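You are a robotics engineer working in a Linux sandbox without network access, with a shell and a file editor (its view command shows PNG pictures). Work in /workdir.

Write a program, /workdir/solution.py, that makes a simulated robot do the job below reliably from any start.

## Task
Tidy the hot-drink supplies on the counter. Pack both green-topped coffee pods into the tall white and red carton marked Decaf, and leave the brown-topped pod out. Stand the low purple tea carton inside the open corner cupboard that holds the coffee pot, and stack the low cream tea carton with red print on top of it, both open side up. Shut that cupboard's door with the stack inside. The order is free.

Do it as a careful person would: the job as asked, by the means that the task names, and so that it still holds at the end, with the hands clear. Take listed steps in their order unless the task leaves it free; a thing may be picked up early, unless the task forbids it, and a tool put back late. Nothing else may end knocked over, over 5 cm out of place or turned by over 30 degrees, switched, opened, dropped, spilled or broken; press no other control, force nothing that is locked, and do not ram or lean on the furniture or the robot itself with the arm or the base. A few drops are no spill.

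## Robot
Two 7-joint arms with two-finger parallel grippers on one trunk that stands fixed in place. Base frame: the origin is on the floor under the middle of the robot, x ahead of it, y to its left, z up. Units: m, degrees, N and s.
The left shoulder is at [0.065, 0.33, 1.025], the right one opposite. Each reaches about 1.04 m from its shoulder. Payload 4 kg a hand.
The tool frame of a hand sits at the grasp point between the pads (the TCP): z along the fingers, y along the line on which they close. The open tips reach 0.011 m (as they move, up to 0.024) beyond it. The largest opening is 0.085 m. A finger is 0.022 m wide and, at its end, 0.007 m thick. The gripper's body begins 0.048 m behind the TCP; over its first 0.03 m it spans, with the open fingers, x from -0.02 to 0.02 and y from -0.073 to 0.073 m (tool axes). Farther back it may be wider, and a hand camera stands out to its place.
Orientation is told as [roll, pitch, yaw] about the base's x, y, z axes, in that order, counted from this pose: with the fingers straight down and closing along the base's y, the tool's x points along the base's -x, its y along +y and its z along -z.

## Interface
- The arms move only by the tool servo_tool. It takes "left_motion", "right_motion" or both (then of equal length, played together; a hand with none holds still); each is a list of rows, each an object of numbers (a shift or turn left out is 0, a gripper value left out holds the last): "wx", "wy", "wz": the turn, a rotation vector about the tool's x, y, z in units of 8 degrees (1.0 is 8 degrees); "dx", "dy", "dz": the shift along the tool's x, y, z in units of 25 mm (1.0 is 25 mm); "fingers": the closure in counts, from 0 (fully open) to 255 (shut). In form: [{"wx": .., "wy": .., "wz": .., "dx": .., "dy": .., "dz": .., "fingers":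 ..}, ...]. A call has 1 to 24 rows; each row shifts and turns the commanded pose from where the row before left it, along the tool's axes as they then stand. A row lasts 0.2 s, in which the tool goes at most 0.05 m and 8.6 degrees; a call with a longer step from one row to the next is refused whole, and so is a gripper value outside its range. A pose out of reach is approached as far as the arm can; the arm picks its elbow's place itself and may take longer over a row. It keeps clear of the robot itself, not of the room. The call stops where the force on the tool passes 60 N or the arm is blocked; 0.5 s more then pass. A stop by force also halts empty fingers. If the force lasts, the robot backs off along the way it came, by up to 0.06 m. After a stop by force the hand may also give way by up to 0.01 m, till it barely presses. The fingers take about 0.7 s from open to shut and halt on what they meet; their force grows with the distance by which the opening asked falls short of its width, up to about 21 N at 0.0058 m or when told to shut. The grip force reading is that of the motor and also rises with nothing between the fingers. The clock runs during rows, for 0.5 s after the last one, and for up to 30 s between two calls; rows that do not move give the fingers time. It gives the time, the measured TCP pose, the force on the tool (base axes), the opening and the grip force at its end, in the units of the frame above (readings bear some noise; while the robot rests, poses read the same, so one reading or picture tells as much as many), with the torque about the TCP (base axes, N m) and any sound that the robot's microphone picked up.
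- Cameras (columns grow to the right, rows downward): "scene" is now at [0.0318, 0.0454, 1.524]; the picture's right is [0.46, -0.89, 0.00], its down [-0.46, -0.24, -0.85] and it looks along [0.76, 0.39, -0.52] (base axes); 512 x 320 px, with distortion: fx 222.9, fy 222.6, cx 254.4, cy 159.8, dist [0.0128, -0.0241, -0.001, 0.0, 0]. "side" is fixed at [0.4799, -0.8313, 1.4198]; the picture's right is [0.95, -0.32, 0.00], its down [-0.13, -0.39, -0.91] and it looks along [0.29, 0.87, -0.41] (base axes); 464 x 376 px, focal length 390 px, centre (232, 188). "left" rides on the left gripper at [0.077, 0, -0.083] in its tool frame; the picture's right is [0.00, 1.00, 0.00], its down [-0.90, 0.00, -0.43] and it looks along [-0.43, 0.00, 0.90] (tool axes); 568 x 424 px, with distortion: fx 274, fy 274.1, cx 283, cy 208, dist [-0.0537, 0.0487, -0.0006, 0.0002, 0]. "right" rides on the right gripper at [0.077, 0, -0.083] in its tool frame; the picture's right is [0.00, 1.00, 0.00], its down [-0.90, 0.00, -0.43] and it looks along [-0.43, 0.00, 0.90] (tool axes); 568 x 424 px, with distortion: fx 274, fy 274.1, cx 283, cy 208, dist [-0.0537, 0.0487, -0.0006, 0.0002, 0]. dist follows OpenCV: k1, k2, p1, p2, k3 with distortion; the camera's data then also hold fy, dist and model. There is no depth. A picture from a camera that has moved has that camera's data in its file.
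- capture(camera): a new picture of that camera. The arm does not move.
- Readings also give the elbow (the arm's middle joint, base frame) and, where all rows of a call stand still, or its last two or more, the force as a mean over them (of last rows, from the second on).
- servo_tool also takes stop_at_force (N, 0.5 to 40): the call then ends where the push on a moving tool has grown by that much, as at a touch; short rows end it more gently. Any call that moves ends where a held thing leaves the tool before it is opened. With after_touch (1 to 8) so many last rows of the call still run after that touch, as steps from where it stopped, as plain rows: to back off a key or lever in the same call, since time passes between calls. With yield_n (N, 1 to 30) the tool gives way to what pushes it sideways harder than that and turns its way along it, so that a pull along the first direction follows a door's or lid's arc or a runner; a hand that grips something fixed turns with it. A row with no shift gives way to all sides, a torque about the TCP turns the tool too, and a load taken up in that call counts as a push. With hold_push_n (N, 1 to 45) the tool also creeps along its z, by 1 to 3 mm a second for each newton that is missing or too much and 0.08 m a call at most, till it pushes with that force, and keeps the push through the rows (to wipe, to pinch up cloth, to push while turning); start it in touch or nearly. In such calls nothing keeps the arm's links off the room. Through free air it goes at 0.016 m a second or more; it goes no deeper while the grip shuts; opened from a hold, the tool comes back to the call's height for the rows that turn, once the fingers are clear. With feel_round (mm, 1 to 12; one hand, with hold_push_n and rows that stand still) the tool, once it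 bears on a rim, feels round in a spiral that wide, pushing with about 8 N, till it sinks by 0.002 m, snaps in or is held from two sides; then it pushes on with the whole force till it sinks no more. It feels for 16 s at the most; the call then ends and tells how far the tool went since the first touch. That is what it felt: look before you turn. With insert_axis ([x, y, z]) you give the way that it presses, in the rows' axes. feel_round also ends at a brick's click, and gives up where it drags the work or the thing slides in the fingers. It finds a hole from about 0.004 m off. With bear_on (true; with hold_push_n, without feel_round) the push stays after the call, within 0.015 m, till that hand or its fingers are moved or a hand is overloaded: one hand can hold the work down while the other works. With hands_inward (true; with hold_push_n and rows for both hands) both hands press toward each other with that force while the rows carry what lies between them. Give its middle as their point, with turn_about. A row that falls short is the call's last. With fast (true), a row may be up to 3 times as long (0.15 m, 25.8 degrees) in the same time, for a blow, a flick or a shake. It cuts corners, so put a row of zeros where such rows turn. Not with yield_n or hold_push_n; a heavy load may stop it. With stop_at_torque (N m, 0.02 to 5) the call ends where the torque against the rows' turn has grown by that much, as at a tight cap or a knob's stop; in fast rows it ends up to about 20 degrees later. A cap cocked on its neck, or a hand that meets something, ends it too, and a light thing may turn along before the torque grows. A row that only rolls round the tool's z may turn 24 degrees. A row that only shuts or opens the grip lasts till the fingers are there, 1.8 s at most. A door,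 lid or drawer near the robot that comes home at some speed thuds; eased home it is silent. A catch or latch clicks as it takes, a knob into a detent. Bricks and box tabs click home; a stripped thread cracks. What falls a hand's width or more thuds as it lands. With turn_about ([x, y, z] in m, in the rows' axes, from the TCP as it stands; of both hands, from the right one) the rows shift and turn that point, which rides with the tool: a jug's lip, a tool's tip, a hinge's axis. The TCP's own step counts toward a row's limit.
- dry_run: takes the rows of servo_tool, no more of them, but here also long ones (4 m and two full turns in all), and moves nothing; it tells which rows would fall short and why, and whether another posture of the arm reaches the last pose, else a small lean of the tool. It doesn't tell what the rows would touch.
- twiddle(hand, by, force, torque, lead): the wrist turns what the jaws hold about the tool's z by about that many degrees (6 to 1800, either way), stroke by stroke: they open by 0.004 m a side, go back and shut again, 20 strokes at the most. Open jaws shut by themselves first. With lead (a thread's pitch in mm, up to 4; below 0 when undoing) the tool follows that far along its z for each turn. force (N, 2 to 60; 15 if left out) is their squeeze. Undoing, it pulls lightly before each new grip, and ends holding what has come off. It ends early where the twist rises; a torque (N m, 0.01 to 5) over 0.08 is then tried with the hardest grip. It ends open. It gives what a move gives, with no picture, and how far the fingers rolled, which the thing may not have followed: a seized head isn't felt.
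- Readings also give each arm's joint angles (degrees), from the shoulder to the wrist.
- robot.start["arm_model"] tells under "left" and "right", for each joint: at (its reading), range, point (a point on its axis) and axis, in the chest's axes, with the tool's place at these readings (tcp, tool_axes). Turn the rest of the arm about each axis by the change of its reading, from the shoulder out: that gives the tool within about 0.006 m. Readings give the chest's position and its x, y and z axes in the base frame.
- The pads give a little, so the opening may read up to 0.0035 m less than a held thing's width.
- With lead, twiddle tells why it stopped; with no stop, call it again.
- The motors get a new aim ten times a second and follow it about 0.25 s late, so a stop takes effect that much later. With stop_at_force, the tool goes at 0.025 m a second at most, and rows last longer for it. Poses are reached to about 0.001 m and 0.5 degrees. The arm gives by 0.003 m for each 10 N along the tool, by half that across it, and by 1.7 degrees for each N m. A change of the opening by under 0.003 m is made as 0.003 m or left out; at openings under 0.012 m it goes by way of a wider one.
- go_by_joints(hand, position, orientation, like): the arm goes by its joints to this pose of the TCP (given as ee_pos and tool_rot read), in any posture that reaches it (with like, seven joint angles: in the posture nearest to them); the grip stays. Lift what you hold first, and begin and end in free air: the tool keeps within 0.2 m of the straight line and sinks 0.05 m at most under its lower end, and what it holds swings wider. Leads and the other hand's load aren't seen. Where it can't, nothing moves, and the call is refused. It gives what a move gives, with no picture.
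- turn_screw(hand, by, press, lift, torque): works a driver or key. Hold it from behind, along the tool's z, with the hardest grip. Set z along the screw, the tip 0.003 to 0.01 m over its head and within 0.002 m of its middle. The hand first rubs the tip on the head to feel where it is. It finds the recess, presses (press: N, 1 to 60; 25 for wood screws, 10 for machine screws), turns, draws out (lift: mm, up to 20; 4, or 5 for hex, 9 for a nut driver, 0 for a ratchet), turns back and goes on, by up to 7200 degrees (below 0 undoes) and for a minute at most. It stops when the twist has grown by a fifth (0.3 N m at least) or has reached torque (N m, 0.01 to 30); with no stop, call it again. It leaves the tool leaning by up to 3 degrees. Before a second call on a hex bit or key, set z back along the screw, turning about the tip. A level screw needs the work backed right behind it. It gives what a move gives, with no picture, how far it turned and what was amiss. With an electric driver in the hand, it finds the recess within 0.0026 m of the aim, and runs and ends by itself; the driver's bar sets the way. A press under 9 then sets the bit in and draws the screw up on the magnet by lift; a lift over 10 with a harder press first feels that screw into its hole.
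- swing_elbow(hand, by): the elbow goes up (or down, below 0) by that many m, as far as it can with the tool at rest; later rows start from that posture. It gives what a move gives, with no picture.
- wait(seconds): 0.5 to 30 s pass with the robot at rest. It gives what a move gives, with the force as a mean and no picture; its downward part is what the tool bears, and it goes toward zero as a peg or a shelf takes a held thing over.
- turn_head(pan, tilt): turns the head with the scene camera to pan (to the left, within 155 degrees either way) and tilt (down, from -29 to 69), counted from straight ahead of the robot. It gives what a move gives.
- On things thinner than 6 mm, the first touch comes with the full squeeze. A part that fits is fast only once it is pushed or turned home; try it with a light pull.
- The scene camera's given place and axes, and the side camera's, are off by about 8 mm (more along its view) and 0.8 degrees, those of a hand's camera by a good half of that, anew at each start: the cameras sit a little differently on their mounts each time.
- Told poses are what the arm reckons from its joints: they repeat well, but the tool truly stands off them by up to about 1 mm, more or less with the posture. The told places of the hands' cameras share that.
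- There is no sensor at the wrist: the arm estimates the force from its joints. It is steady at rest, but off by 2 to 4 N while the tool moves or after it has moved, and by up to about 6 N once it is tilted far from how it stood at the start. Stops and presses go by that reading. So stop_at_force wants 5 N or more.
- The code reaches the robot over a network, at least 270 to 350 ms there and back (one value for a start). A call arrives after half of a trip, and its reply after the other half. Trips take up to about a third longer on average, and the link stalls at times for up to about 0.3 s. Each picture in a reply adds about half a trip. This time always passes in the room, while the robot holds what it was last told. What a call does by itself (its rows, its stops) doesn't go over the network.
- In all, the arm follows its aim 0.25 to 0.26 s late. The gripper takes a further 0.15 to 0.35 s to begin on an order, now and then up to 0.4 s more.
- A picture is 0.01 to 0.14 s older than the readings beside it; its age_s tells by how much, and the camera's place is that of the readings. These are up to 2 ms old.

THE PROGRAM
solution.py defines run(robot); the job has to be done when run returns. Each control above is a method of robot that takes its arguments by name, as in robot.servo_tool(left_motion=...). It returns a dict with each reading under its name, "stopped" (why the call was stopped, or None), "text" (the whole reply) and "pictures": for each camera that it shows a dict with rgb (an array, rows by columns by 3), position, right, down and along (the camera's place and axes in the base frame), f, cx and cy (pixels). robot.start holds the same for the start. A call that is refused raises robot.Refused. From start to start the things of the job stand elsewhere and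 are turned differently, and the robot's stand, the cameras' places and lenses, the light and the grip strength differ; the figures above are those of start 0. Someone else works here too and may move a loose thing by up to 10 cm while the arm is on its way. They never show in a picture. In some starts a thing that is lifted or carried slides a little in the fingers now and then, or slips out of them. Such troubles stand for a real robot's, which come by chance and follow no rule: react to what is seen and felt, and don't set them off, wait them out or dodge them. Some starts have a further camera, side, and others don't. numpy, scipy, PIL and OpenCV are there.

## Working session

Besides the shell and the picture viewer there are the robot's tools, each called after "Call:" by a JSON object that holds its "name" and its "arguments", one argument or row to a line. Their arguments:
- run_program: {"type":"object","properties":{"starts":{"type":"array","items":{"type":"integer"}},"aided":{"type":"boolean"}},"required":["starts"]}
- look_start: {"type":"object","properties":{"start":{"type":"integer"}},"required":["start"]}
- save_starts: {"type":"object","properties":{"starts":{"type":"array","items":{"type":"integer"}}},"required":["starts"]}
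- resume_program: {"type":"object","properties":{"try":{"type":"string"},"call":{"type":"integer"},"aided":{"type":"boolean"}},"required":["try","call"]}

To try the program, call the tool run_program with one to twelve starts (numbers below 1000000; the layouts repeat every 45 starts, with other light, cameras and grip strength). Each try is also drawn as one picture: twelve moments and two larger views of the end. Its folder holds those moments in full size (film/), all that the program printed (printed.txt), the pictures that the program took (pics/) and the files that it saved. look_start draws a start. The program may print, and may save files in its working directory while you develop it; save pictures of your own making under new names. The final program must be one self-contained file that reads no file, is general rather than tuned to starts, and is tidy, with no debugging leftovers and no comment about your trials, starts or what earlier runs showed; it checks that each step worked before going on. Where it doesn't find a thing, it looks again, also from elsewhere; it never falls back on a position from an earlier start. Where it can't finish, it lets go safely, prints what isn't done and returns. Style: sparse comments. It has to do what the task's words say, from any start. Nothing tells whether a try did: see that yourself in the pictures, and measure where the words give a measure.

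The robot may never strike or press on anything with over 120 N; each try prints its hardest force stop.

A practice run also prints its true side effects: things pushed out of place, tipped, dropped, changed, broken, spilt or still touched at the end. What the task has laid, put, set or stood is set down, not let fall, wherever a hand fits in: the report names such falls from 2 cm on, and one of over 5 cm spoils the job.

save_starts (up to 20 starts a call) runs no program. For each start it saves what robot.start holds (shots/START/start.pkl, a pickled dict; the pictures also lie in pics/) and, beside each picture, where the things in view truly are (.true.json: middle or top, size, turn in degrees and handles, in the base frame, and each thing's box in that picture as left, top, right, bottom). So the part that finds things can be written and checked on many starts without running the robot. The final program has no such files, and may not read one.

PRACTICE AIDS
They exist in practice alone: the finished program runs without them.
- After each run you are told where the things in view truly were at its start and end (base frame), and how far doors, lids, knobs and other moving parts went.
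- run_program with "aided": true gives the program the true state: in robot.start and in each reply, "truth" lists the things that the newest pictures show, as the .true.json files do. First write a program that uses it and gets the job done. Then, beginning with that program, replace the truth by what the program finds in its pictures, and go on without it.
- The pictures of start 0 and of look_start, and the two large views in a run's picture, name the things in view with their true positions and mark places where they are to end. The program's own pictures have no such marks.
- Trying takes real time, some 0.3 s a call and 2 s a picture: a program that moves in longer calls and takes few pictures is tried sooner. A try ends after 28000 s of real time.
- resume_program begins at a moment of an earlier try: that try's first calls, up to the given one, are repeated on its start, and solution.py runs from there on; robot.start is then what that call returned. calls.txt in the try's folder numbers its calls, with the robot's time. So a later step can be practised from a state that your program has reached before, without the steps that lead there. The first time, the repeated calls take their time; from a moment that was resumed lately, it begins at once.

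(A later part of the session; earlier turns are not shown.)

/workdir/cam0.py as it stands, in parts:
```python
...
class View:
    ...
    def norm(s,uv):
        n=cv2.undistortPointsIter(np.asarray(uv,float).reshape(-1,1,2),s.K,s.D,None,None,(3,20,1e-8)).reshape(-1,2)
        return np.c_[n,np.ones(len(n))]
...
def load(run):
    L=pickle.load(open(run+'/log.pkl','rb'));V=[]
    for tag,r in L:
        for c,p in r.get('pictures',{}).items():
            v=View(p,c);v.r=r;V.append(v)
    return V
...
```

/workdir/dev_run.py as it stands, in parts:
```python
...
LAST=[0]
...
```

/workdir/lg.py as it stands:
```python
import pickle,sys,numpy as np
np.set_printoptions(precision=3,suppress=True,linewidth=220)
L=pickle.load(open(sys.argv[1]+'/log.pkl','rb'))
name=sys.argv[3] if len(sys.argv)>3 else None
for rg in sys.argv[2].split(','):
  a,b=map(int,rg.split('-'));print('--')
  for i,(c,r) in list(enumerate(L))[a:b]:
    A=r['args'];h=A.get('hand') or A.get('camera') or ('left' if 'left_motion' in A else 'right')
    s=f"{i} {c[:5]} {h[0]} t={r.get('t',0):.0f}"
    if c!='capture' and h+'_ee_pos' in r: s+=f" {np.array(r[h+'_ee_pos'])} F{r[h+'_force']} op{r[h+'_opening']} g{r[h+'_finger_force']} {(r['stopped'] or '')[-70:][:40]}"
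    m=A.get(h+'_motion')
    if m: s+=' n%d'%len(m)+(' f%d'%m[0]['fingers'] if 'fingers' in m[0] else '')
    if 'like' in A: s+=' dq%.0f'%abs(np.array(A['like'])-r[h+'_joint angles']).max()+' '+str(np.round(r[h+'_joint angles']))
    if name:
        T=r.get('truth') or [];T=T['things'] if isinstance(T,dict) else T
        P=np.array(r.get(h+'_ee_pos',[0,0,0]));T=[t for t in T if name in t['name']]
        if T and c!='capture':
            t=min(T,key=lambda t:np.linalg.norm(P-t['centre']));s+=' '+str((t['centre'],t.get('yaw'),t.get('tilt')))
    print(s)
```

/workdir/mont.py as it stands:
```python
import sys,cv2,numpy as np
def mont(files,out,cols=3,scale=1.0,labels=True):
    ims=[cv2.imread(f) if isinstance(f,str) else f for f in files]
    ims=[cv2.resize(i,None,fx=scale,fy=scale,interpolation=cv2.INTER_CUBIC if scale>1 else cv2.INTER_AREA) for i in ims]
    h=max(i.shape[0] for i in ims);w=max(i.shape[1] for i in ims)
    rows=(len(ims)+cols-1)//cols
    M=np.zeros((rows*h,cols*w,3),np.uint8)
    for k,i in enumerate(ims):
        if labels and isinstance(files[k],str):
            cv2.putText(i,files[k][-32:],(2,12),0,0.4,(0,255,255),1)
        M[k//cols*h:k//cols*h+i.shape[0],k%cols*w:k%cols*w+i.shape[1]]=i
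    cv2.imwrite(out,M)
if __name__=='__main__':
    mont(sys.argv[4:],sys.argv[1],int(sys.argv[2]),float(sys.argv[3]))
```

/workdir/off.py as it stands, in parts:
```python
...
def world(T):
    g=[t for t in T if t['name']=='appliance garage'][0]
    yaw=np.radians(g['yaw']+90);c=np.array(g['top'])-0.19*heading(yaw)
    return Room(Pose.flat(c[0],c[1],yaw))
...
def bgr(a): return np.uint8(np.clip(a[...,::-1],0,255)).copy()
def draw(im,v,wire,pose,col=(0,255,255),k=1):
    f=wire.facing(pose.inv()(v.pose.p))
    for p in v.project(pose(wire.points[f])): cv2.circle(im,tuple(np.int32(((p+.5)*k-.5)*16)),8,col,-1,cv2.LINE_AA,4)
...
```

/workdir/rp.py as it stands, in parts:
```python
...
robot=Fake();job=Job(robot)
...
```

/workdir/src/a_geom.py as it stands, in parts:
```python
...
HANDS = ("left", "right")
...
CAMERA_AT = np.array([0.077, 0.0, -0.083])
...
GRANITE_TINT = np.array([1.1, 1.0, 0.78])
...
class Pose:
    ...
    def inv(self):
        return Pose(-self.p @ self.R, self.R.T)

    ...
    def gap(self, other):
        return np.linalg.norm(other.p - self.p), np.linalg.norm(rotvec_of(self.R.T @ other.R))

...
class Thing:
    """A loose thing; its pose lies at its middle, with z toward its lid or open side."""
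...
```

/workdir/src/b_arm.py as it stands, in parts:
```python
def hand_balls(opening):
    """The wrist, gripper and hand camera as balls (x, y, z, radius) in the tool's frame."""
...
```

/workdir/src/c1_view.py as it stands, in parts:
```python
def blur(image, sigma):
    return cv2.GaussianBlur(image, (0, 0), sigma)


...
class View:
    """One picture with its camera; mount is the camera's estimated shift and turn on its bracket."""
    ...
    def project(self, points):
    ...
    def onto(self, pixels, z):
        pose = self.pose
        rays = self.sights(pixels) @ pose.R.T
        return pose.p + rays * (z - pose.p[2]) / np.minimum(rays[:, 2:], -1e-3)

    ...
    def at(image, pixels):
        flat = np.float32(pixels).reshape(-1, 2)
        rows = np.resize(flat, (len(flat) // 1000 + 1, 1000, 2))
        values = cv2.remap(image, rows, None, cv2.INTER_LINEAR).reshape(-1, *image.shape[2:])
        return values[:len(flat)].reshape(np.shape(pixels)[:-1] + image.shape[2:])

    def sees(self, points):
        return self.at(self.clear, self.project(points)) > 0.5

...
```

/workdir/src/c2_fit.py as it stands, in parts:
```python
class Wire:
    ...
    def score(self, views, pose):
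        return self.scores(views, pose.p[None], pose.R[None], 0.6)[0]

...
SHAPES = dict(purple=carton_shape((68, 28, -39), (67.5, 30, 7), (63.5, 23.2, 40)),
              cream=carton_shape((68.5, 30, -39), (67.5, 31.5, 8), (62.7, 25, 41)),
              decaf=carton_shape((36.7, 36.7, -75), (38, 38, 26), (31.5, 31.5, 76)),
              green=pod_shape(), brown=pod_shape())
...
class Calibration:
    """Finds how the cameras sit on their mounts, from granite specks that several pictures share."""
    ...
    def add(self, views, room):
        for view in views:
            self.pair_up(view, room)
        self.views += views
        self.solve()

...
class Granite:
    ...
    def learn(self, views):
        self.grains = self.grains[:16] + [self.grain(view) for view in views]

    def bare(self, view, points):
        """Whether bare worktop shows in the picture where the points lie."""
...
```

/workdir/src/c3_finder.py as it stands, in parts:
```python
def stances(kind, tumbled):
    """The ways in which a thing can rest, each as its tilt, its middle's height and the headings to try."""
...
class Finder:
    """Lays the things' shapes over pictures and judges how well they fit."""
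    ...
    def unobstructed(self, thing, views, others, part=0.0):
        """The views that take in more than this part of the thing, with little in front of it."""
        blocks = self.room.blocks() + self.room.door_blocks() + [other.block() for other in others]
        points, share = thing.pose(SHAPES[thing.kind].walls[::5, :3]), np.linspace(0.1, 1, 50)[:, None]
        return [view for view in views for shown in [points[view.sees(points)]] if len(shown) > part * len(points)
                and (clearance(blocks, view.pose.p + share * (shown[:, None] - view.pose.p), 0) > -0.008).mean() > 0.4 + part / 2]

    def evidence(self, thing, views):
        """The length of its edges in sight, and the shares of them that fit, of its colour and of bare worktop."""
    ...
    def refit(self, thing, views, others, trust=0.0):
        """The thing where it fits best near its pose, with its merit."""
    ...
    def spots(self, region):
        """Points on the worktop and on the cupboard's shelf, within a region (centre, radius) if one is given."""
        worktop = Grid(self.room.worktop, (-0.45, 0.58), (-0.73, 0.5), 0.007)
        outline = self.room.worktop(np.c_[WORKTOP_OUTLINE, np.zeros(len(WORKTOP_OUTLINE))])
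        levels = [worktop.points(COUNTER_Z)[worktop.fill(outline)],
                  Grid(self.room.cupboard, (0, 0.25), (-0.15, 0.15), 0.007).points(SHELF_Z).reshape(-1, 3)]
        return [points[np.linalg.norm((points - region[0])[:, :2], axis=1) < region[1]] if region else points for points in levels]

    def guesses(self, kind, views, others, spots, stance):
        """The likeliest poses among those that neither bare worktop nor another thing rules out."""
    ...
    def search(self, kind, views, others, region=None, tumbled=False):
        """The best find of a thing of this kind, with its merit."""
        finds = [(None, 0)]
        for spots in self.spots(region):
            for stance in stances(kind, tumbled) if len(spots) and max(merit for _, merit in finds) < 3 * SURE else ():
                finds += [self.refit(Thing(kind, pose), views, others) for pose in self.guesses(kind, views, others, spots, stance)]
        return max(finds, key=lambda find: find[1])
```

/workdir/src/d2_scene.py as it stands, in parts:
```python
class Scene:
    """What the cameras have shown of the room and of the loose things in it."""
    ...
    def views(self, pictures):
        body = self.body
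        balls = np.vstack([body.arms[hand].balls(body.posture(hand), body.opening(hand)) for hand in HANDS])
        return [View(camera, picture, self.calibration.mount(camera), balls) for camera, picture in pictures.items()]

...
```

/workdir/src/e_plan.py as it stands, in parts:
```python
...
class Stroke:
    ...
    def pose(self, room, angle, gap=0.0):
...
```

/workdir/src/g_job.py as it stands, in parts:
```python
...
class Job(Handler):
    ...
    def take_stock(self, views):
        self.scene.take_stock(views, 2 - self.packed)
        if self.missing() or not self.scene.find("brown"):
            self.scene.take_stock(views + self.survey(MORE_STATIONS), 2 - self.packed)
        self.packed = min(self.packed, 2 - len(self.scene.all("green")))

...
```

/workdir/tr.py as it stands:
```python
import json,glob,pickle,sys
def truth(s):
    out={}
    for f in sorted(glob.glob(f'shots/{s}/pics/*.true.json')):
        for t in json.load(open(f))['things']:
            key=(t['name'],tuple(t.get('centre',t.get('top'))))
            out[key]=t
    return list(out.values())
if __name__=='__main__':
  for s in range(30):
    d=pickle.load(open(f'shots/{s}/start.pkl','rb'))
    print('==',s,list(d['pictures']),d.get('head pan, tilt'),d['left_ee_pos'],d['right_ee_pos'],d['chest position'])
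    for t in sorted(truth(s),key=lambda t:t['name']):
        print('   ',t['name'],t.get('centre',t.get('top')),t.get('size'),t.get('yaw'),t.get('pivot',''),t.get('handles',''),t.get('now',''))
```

```bash
cd /workdir; cat runs/020_start26/pics/060_left.json; cat >> off.py <<'E'
import json
def picviews(run,a,b,M):
    V=[]
    for f in sorted(glob.glob(run+'/pics/*.png')):
        n,c=f.split('/')[-1][:-4].split('_')
        if not(a<=int(n)<=b) or c not in HANDS: continue
        j=json.load(open(f[:-3]+'json'));j['rgb']=cv2.imread(f)[...,::-1]
        for k,alt in(('f','fx'),): j.setdefault(k,j.get(alt))
        cam=Pose(j['position'],np.column_stack([j['right'],j['down'],j['along']]))
        on=Pose(CAMERA_AT,Rotation.from_matrix(np.column_stack([[0,1,0],[-.9026,0,-.4305],[-.4305,0,.9026]])).as_matrix());tool=cam*on.inv();hb=hand_balls(0.085)
        v=View(c,j,M.setdefault(c,np.zeros(6)),np.c_[tool(hb[:,:3]),hb[:,3]]);v.i=int(n);V.append(v)
    return V
E
cat > t33.py <<'E'
from off import *
run,a,b,x,y=sys.argv[1],int(sys.argv[2]),int(sys.argv[3]),float(sys.argv[4]),float(sys.argv[5])
C=Calibration();V=picviews(run,a,b,C.mounts);R=world(truth(int(run.split('start')[-1])));C.add(V[:9],R)
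s=Scene(None);s.room=R;s.finder=F=Finder(R);s.take_stock(V,2);print([(t.kind,t.pose.p) for t in s.things])
P=np.array([x,y,0.911]);O=[t for t in s.things if np.linalg.norm(t.pose.p-P)>0.02]
for st in stances('green',True):
  for sp in F.spots((P,0.03))[:1]:
    for g in F.guesses('green',V,O,sp,st):
        th,m=F.refit(Thing('green',g),V,O);Vs=F.unobstructed(th,V,O);print('%.1f'%m,(th.pose.p-P)*1000,th.pose.R[:,2],np.array(F.evidence(th,Vs),float),len(Vs))
th,m=F.search('green',V,O,(P,0.03),True);print(m);print('global',F.search('green',V,O,None,True)[1])
ims=[]
for v in V:
    if v.sees(P[None])[0]:
        c=v.project(P);im=bgr(cv2.resize(v.rgb,None,fx=3,fy=3,interpolation=cv2.INTER_CUBIC))
        if th: draw(im,v,SHAPES['green'],th.pose,k=3)
        ims.append(cv2.getRectSubPix(im,(260,260),tuple(map(float,c*3))))
while len(ims)%4: ims.append(ims[0]*0)
cv2.imwrite(sys.argv[6],np.vstack([np.hstack(ims[i:i+4]) for i in range(0,len(ims),4)]))
E
python t33.py runs/020_start26 60 86 0.669 -0.238 v/a.png & python t33.py runs/020_start1 75 99 0.834 -0.035 v/b.png > /tmp/b.txt; wait; cat /tmp/b.txt; python -c "
import cv2,numpy as np
cv2.imwrite('v/m.png',np.vstack([cv2.imread('v/a.png'),cv2.imread('v/b.png')]))"
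```

```text
{"position": [0.4747, 0.2181, 1.222], "right": [-0.4902, -0.8717, -0.0006], "down": [-0.7914, 0.4453, -0.4189], "along": [0.3653, -0.2049, -0.9081], "f": 274.0, "cx": 283.0, "cy": 208.0, "fy": 274.1, "dist": [-0.0537, 0.0487, -0.0006, 0.0002, 0], "model": "radial", "age_s": 0.047}[('decaf', array([ 0.812, -0.021,  0.965])), ('purple', array([0.911, 0.069, 0.929])), ('cream', array([0.705, 0.148, 0.929])), ('brown', array([ 0.791, -0.301,  0.91 ])), ('green', array([ 0.543, -0.075,  0.91 ]))]
-5.2 [19.101  3.426  0.   ] [-0.819 -0.547  0.174] [1140.119    0.104    0.       0.079] 7
-5.5 [ 6.561 -9.43   0.   ] [-0.984  0.046  0.174] [1257.307    0.101    0.       0.176] 7
-1.9 [3.009 1.977 0.   ] [0.957 0.231 0.174] [1108.967    0.097      nan    0.213] 7
7.1 [ 0.78  -0.798  0.   ] [ 0.971 -0.163  0.174] [1149.917    0.368      nan    0.246] 7
-5.1 [ 7.347 -2.314  0.   ] [-0.899  0.403  0.174] [1257.532    0.112    0.       0.173] 7
7.051620358275146
global 0.07283445716661831
[('decaf', array([ 0.903, -0.043,  0.965])), ('purple', array([0.887, 0.142, 0.929])), ('cream', array([0.656, 0.   , 0.929])), ('brown', array([ 0.707, -0.341,  0.91 ])), ('green', array([ 0.547, -0.236,  0.91 ]))]
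0
global 0
```

View /workdir/v/m.png

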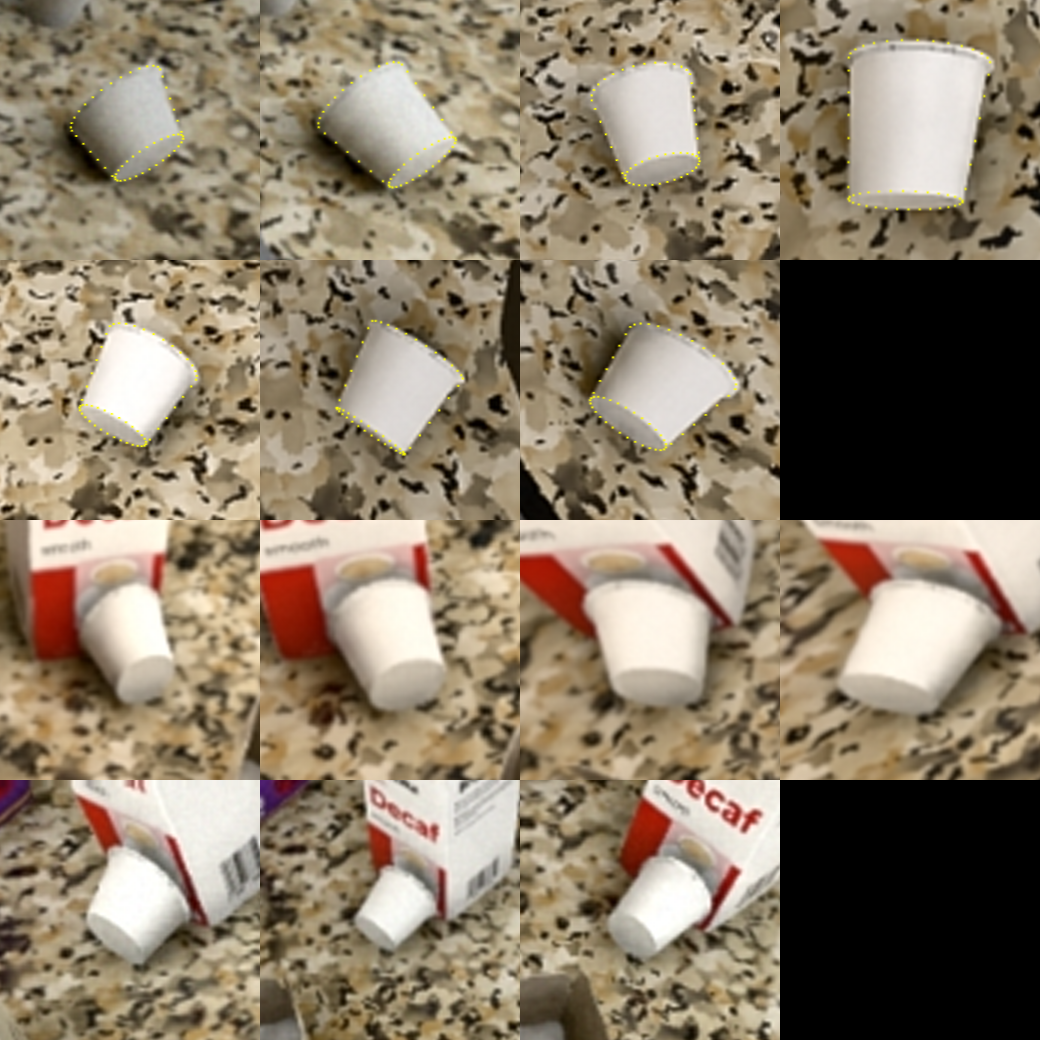

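```bash
cd /workdir; cat > t34.py <<'E'
from off import *
run,a,b,x,y=sys.argv[1],int(sys.argv[2]),int(sys.argv[3]),float(sys.argv[4]),float(sys.argv[5])
C=Calibration();V=picviews(run,a,b,C.mounts);R=world(truth(int(run.split('start')[-1])));C.add(V[:9],R)
s=Scene(None);s.room=R;s.finder=F=Finder(R);F.granite.learn(V)
P=np.array([x,y,0.911]);ims=[]
for v in V:
    if not v.sees(P[None])[0]: continue
    print(v.i,F.granite.bare(v,P[None]),F.granite.bare(v,P+0.7*SHAPES['green'].walls[:,:3]).mean())
    ys,xs=np.mgrid[:424,:568];pts=v.onto(np.c_[xs.ravel(),ys.ravel()],0.911);B=F.granite.bare(v,pts).reshape(424,568)
    im=bgr(v.rgb);im[B]=im[B]*0.6+(90,0,0)
    soft=blur(v.rgb,2);r,g,bb=np.moveaxis(soft,2,0);st=(v.clear>0)&(r>bb)&(r<1.35*g)&(r<1.9*bb)&(g>60)&(r<245);gain=np.median(soft[st]/g[st][:,None],0);r,g,bb=np.moveaxis(soft*np.clip(GRANITE_TINT/gain,.85,1.2),2,0)
    W=np.uint8(np.clip((bb/r-0.6)*500,0,255));im2=np.dstack([W]*3)
    c=tuple(map(float,v.project(P)));ims.append(np.vstack([cv2.getRectSubPix(i,(200,160),c) for i in(im,im2)]))
    print('   b/r pod',v.at(np.float32(bb/r),v.project(P[None])),'granite pct',np.percentile((bb/r)[st],[50,90,99]))
cv2.imwrite(sys.argv[6],np.hstack((ims+[ims[0]*0]*7)[:7]))
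E
python t34.py runs/020_start26 60 86 0.669 -0.238 v/a.png & python t34.py runs/020_start1 75 99 0.834 -0.035 v/b.png > /tmp/b.txt; wait; cat /tmp/b.txt; python -c "
import cv2,numpy as np
cv2.imwrite('v/m.png',np.vstack([cv2.imread('v/a.png'),cv2.imread('v/b.png')]))"
```

```text
60 [False] 0.0
   b/r pod [0.918] granite pct [0.712 0.803 0.933]
62 [False] 0.0
   b/r pod [0.915] granite pct [0.709 0.88  0.954]
67 [ True] 0.7
   b/r pod [0.944] granite pct [0.712 0.907 0.971]
70 [False] 0.14444444444444443
   b/r pod [0.952] granite pct [0.709 0.935 0.963]
72 [False] 0.0
   b/r pod [0.976] granite pct [0.713 0.817 0.978]
75 [ True] 0.8666666666666667
   b/r pod [0.968] granite pct [0.709 0.826 0.968]
77 [False] 0.0
   b/r pod [0.967] granite pct [0.711 0.818 0.976]
75 [False] 0.0
   b/r pod [0.956] granite pct [0.711 0.797 0.944]
77 [False] 0.0
   b/r pod [0.929] granite pct [0.71  0.924 1.014]
80 [False] 0.5111111111111111
   b/r pod [0.949] granite pct [0.712 0.91  1.012]
82 [False] 0.12222222222222222
   b/r pod [0.973] granite pct [0.709 0.934 1.041]
87 [False] 0.022222222222222223
   b/r pod [0.973] granite pct [0.713 0.81  0.971]
90 [ True] 0.8111111111111111
   b/r pod [0.976] granite pct [0.709 0.832 0.97 ]
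92 [False] 0.0
   b/r pod [0.986] granite pct [0.71  0.813 0.956]
```

View /workdir/v/m.png

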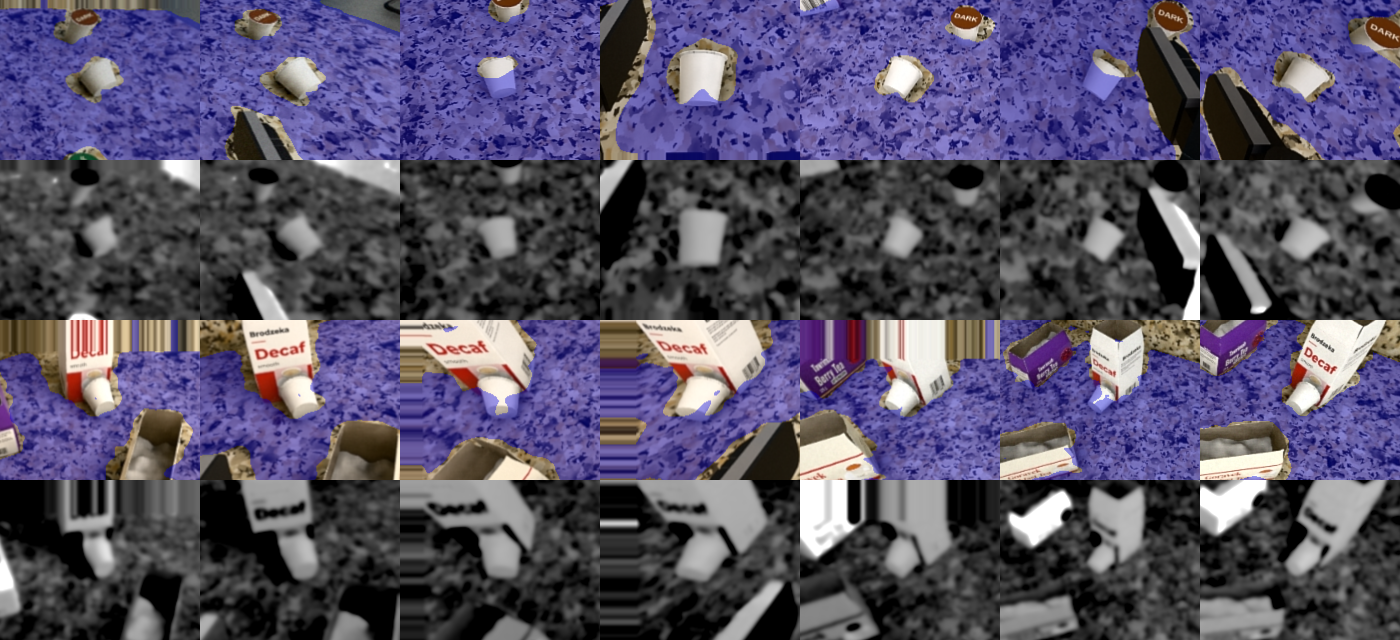

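```bash
cd /workdir; python lg.py runs/020_start2 89-105 "tea box" | cut -c1-250; python lg.py runs/020_start11 136-150,76-88 "tea box" | cut -c1-250; grep -v "follow\|hold" runs/020_start11/printed.txt | head -20 | cut -c1-200
```

```text
--
89 servo l t=296 [0.907 0.052 0.942] F[0.0, 1.7, 0.2] op0.064 g12.6  n1 f82 ([0.945, 0.021, 0.929], -40.0, 0)
90 servo l t=298 [0.907 0.053 0.985] F[2.0, 1.2, -3.4] op0.064 g12.4  n5 ([0.944, 0.022, 0.972], -40.0, 0)
91 captu l t=0
92 servo l t=306 [0.646 0.475 1.002] F[0.6, -1.4, -1.7] op0.064 g12.5  n24 ([0.684, 0.505, 0.989], 38.0, 1)
93 servo l t=307 [0.618 0.508 1.003] F[0.0, -2.4, -1.5] op0.064 g12.7  n2 ([0.652, 0.543, 0.99], 45.0, 0)
94 captu l t=0
95 servo l t=314 [0.751 0.643 0.99 ] F[0.7, -1.2, -0.4] op0.064 g0.0  n16 ([0.785, 0.681, 0.947], 46.0, 0)
96 servo l t=315 [0.751 0.644 1.   ] F[1.2, -1.6, -3.3] op0.06 g4.4  n1 ([0.784, 0.679, 0.953], 46.0, 5)
97 servo l t=319 [0.618 0.509 1.   ] F[1.0, -2.3, -2.3] op0.06 g4.5  n16 ([0.646, 0.539, 0.945], 46.0, 15)
98 servo l t=322 [0.618 0.509 0.974] F[-0.2, -1.9, -1.7] op0.06 g5.2 ommanded pose now lies on the row's line n23 ([0.653, 0.545, 0.929], 46.0, 0)
99 servo l t=324 [0.619 0.508 0.963] F[0.8, -2.7, -4.1] op0.06 g4.9 ommanded pose now lies on the row's line n16 ([0.653, 0.544, 0.93], 46.0, 1)
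100 servo l t=326 [0.618 0.508 0.963] F[0.1, -1.5, -0.7] op0.0848 g0.1  n1 f0 ([0.653, 0.544, 0.929], 46.0, 0)
101 servo l t=329 [0.618 0.509 1.065] F[1.2, 0.2, -1.9] op0.0848 g0.1  n7 ([0.653, 0.544, 0.929], 46.0, 0)
102 servo l t=331 [0.597 0.487 1.062] F[1.2, -0.4, -1.8] op0.0848 g0.0  n3 ([0.653, 0.544, 0.929], 46.0, 0)
103 servo l t=336 [0.535 0.26  1.11 ] F[0.3, 0.6, -1.6] op0.0848 g0.0  n16 ([0.638, 0.113, 0.929], -174.0, 0)
104 captu l t=0
--
136 servo l t=391 [0.808 0.281 0.966] F[1.1, -1.3, 1.1] op0.0031 g35.6  n1 f255 ([0.809, 0.215, 0.929], -90.0, 0)
137 servo l t=393 [0.807 0.281 1.01 ] F[0.2, -1.0, -2.2] op0.0035 g35.7  n5 ([0.808, 0.216, 0.971], -90.0, 2)
138 captu l t=0
139 go_by l t=398 [0.807 0.28  1.008] F[0.6, -1.4, -3.5] op0.0035 g35.4  dq1 [-10.  45. -27.  58.  19.  50.  12.] ([0.784, 0.22, 0.969], -112.0, 2)
140 go_by l t=401 [0.763 0.273 1.007] F[1.1, 0.1, -3.2] op0.0035 g35.3  dq0 [-18.  44. -30.  62.   3.  54.  48.] ([0.715, 0.229, 0.968], -137.0, 2)
141 go_by l t=403 [0.696 0.281 1.006] F[0.7, -1.1, -4.2] op0.0035 g35.7  dq0 [-24.  41. -30.  67.  -9.  61.  77.] ([0.636, 0.257, 0.967], -158.0, 2)
142 go_by l t=405 [0.686 0.281 1.006] F[0.6, -0.4, -2.9] op0.0035 g35.5  dq1 [-24.  41. -30.  67.  -9.  62.  78.] ([0.624, 0.259, 0.968], -160.0, 1)
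143 captu l t=0
144 servo l t=410 [0.686 0.281 0.967] F[0.0, -0.6, -1.4] op0.0035 g35.7 ommanded pose now lies on the row's line n16 ([0.624, 0.258, 0.929], -160.0, 0)
145 servo l t=412 [0.686 0.281 0.967] F[0.3, -0.5, -1.9] op0.0402 g0.1  n1 f135 ([0.625, 0.258, 0.929], -160.0, 0)
146 servo l t=414 [0.686 0.281 1.067] F[-0.1, 0.0, -2.3] op0.0402 g0.1  n7 ([0.625, 0.258, 0.929], -160.0, 0)
147 servo l t=415 [0.676 0.308 1.066] F[0.0, -0.2, -1.0] op0.0402 g0.1  n2 ([0.625, 0.258, 0.929], -160.0, 0)
148 servo l t=420 [0.481 0.261 1.11 ] F[-0.9, -2.4, -0.8] op0.0402 g0.2  n16 ([0.625, 0.258, 0.929], -160.0, 0)
149 servo l t=422 [0.481 0.261 1.11 ] F[-1.3, -1.8, -0.8] op0.085 g0.1  n1 f0 ([0.625, 0.258, 0.929], -160.0, 0)
--
76 servo l t=213 [0.858 0.06  0.942] F[0.4, -1.4, -1.2] op0.085 g0.0  n11 ([0.904, 0.038, 0.929], -25.0, 0)
77 captu l t=0
78 servo l t=216 [0.858 0.06  0.942] F[0.4, -1.1, -1.1] op0.0683 g0.0  n1 f51 ([0.904, 0.038, 0.929], -25.0, 0)
79 servo l t=217 [0.857 0.059 0.942] F[-0.2, -2.1, -0.6] op0.0655 g1.4  n1 f61 ([0.904, 0.038, 0.929], -25.0, 0)
80 servo l t=220 [0.857 0.06  0.942] F[-0.3, -2.0, -0.5] op0.064 g12.8  n1 f71 ([0.904, 0.038, 0.929], -25.0, 0)
81 servo l t=222 [0.859 0.059 0.986] F[0.6, -1.7, -3.3] op0.064 g12.3  n5 ([0.906, 0.037, 0.973], -25.0, 0)
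82 captu l t=0
83 servo l t=229 [0.6   0.416 1.027] F[-0.4, -2.4, -0.9] op0.0605 g0.1 e held thing left the tool; the commande n24 ([0.651, 0.398, 0.929], 26.0, 0)
84 servo l t=230 [0.6   0.416 1.027] F[0.1, -1.9, -1.0] op0.085 g0.0  n1 f0 ([0.651, 0.398, 0.929], 26.0, 0)
85 servo l t=233 [0.6   0.416 1.127] F[0.4, -1.3, -1.6] op0.085 g0.1  n7 ([0.651, 0.398, 0.929], 26.0, 0)
86 servo l t=234 [0.574 0.4   1.127] F[1.5, -1.0, -1.9] op0.085 g0.0  n2 ([0.651, 0.398, 0.929], 26.0, 0)
87 servo l t=238 [0.447 0.281 1.168] F[0.7, -0.5, -0.8] op0.085 g0.0  n13 ([0.651, 0.398, 0.929], 26.0, 0)
[19 t52 r140] room e [-1.  2.] -0.1
[24 t71 r192] room e [-1.  3.] 0.1
[24 t71 r229] stock 9 views; decaf [ 0.3  -0.35  0.96] e[0 1 0]0; purple [ 0.44 -0.24  0.93] e[0 1 0]0; cream [ 0.35 -0.06  0.93] e[0 1 0]1; brown [ 0.25 -0.49  0.91] e[1 1 0]; green [ 0.14 -0.5   0.9
[24 t71 r233] move green pod IntoDecaf left 38 0.078 0.37
[35 t126 r830]    squeeze 0.0484 16.9
[43 t144 r884]    descend None
[45 t147 r894]    heard thud
[48 t152 r905] move green pod IntoDecaf left 38 0.078 0.23
[58 t172 r942]    squeeze 0.0484 17.0
[66 t191 r995]    descend None
[68 t194 r1004]    heard thud
[71 t198 r1015] move purple carton OnShelf left 46 0.085 0.95
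[81 t220 r1061]    squeeze 0.064 12.8
[84 t229 r1092]    heard thud
the left arm was stopped in row 23 (left hand): the held thing left the tool; the commanded pose is now the measured one
[108 t323 r1518] stock 9 views; decaf [ 0.3  -0.35  0.96] e[0 1 0]1; cream [ 0.35 -0.06  0.93] e[1 1 0]-0; brown [ 0.25 -0.49  0.91] e[0 1 0]; purple [0.19 0.12 0.93] e[0 0 0]0
[108 t323 r1519] move purple carton OnShelf left 46 0.085 0.16
[117 t347 r1567]    squeeze 0.064 12.3
[125 t365 r1618]    descend -7
[129 t372 r1637] move cream carton OnWorktop left 60 0.04 1.15
```

```bash
cd /workdir; cat > x2.py <<'E'
H=job.held;print('last',LAST[0],LAST[-1],H.taken.gap(H.seat),H.taken.gap(H.seen))
L=robot.L;ims=[]
for i,seat in ((135,H.taken),(138,H.taken),(143,H.taken),(143,H.seen)):
    r=dict(L[i-1][1]);r.update(L[i][1]);job.body.readings.update(r)
    v=job.scene.views(r['pictures'])[0];tool=job.body.pose('left');im=np.uint8(v.rgb[...,::-1]).copy()
    for p in v.project((tool*seat)(H.marks.points)): cv2.circle(im,tuple(np.int32(p)),1,(0,255,255),-1)
    print(i,H.marks.score([v],tool*seat));ims.append(im)
cv2.imwrite('v/m.png',np.vstack([np.hstack(ims[:2]),np.hstack(ims[2:])]))
E
python rp.py runs/020_start11 144 x2.py | tail -8
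```

```text
[137 t391 r60]    squeeze 0.0031 35.6
[139 t393 r61]    hold s0.37 e[2 0 1]0 F36 slid 1 turned 0
the cream carton has shifted in the fingers
last 0.23466146023858792 29.90826656452447 (np.float64(0.00930278111463979), np.float64(0.025124914370646557)) (np.float64(0.019718798042964954), np.float64(0.5203463384263697))
135 0.4981779008708051
138 0.32784746682443794
143 0.1834675062044919
143 0.2846614602385879
```

View /workdir/v/m.png

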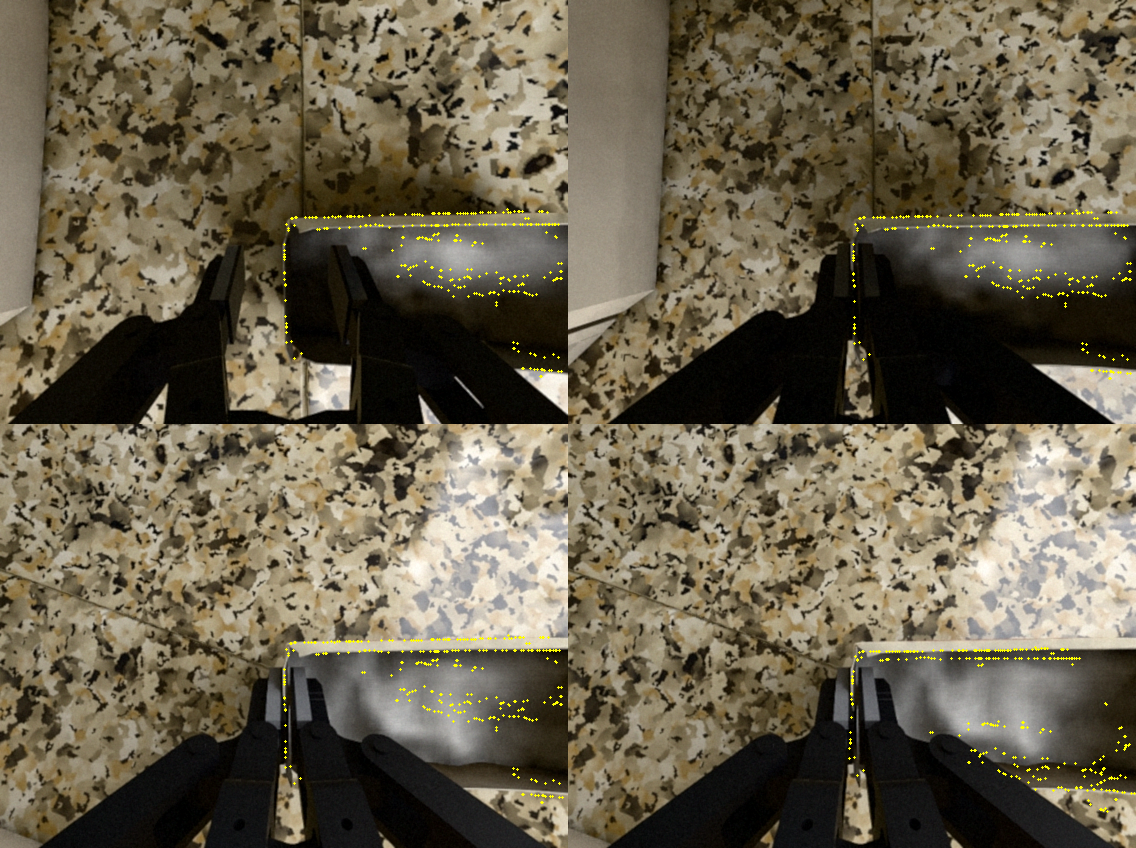

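```bash
cd /workdir; cat t25.py t26.py; cat ed.py; ls *.pkl /tmp/*.pkl 2>/dev/null
```

```text
from off import *
import gc
out=[]
for run in sys.argv[1:]:
    st=getstart(run);L=pickle.load(open(run+'/log.pkl','rb'));C=Calibration();V0=mkviews(st,st,C.mounts)
    R=world(truth(int(run.split('start')[-1])));r0=dict(st);cal=[v for v in V0 if v.camera in HANDS];seq=None;n={'left':0,'right':0};S=[]
    for i,(c,r) in enumerate(L):
        r0.update(r)
        if c!='capture':
            for h in HANDS:
                m=r['args'].get(h+'_motion')
                if m and seq and seq['hand']==h and seq['open']:
                    seq['sq'].append((m[0].get('fingers','-'),round(r[h+'_opening']*1000,1),round(r[h+'_finger_force'])))
                    if 'fingers' not in m[0]: seq['open']=False
            continue
        h=r['args']['camera']
        if n[h]<6: n[h]+=1;cal+=mkviews(st,r0,C.mounts)
        tool=Pose(r0[h+'_ee_pos'],Rotation.from_euler('xyz',r0[h+'_tool_rot'],degrees=True).as_matrix()@FINGERS_DOWN)
        T=[t for t in tlist(r) if t['name'] in('tea box','decaf coffee pod')]
        if not T: continue
        t=min(T,key=lambda t:np.linalg.norm(tool.p-t['centre']))
        if np.linalg.norm(tool.p-t['centre'])>0.1: continue
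        item=dict(i=i,r={k:v for k,v in r0.items() if k not in('args','text','truth')},tool=(tool.p,tool.R),t=t)
        nx=L[i+1][1]['args'].get(h+'_motion') if i+1<len(L) else None
        if r0[h+'_finger_force']>2.5:
            if seq: seq['items'].append(item)
        elif nx and nx[0].get('fingers',0)>45 and r0[h+'_finger_force']<1:
            seq=dict(run=run,hand=h,items=[item],sq=[],open=True);S.append(seq)
    C.add(cal,R);k=0
    for s in S:
        wall=s['sq'][0][0]==255
        k+=wall
        if not wall: print(run[5:],s['items'][0]['i'],s['items'][0]['t']['name'][:3],*s['sq'])
        if len(s['items'])>1 and (not wall or k<5):
            s['mounts']={k:v.copy() for k,v in C.mounts.items()};s['st']={k:v for k,v in st.items() if k!='pictures'};s['wall']=wall;out.append(s)
    del L,S,cal;gc.collect()
pickle.dump(out,open('held.pkl','wb'));print(len(out))
from off import *
D=pickle.load(open('held.pkl','rb'))
def imprint(view, thing):
    """The edges that the view shows on the thing, laid onto its faces."""
    field = view.edges(1.5)
    outline = cv2.convexHull(np.int32(view.project(thing.pose(SHAPES[thing.kind].points))))
    inside = cv2.dilate(cv2.fillPoly(np.zeros_like(view.clear), [outline], 1), np.ones((5, 5)))
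    strength = np.hypot(field[..., 0], field[..., 1]) * inside * cv2.erode(view.clear, np.ones((5, 5)))
    rows, columns = np.nonzero((strength == cv2.dilate(strength, np.ones((1, 9)))) & (field[..., 0] > 0.1)
                               | (strength == cv2.dilate(strength, np.ones((9, 1)))) & (field[..., 0] < 0.1))
    order = np.argsort(-strength[rows, columns])[:1200:4]
    rows, columns = (index[order][strength[rows, columns][order] > 0.15] for index in (rows, columns))
    across = np.arctan2(field[rows, columns, 1], field[rows, columns, 0]) / 2
    camera, half = thing.pose.inv() * view.pose, thing.size / 2 * (0.96, 0.9, 1)
    pixels, along = np.c_[columns, rows], 2 * np.c_[-np.sin(across), np.cos(across)]
    rays = view.sights(pixels) @ camera.R.T
    ends = np.sort([(side * half - camera.p) / rays for side in (-1, 1)], 0)
    depth, beyond = ends[0].max(1), ends[1].min(1)
    if not thing.is_pod:
        hollow = (abs(camera.p + depth[:, None] * rays)[:, :2] < half[:2] - 0.009).all(1)
        depth = np.where(hollow, beyond, depth)
    return Wire(zip(*(camera(view.sights(pixels + side * along) * depth[:, None]) for side in (-1, 1))), 1)
def track(wire,pose0,views,tool,wall,pod):
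    fits=[]
    for pivot in (0,) if pod else (0,.15,-.15,.3,-.3,.45,-.45):
        pose = tool * Pose((0, 0, 0), turn((0, pivot, 0))) * tool.inv() * pose0
        local = pose.inv() * tool
        shifts, turns = (local.R * (0.004, 0.0015, 0.004)).T, (local.R * (0.015, 0.06, 0.015)).T
        freedom = np.block([[shifts, np.zeros((3, 3))], [np.cross(local.p, turns), turns]])
        p,sc=wire.fit(views, pose, freedom, count=200, trust=0.2)
        fits.append((p,sc,sc-(0.05 if pivot else 0)))
    return max(fits,key=lambda f:f[2])[:2]
IM=[];sel=[int(a) for a in sys.argv[1:]]
for k,s in enumerate(D):
    if sel and k not in sel: continue
    it=s['items'][0];t=it['t'];v=mkviews(s['st'],it['r'],s['mounts'])[0];tool=Pose(*it['tool'])
    kind='green' if 'pod' in t['name'] else 'purple'
    if kind!='green' and v.at(v.colours['purple'],v.project(tpose(t)(SHAPES['purple'].walls[:,:3]))).mean()<0.005: kind='cream'
    th=Thing(kind,tpose(t));W=imprint(v,th);seat=tool.inv()*th.pose
    line='%d %s %d %s%s n%d'%(k,s['run'][8:],it['i'],kind[:3],'W' if s['wall'] else '',len(W.points))
    if sel: im=bgr(v.rgb);draw(im,v,W,th.pose);IM.append(im)
    for it in s['items'][1:]:
        v=mkviews(s['st'],it['r'],s['mounts'])[0];tool=Pose(*it['tool']);t=it['t']
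        p,sc=track(W,tool*seat,[v],tool,s['wall'],th.is_pod)
        line+=' | %.2f %s/%s t%.0f/%d'%(sc,np.int32(np.round((p.p-t['centre'])*1000)),np.int32(np.round(((tool*seat).p-t['centre'])*1000)),np.degrees(np.arccos(min(1,p.R[2,2]))),t['tilt'])
        if sel: im=bgr(v.rgb);draw(im,v,W,p);IM.append(im)
    print(line.replace('[ ','[').replace('  ',' '))
if sel: mont(IM[:9],'v/m.png',3,1)
def rep(f,a,b,n=1):
    p='src/'+f+'.py' if not f.endswith('.py') else f
    s=open(p).read()
    assert s.count(a)==n,(f,s.count(a),a)
    open(p,'w').write(s.replace(a,b))
/tmp/im_40.pkl
/tmp/im_8.pkl
held.pkl
```

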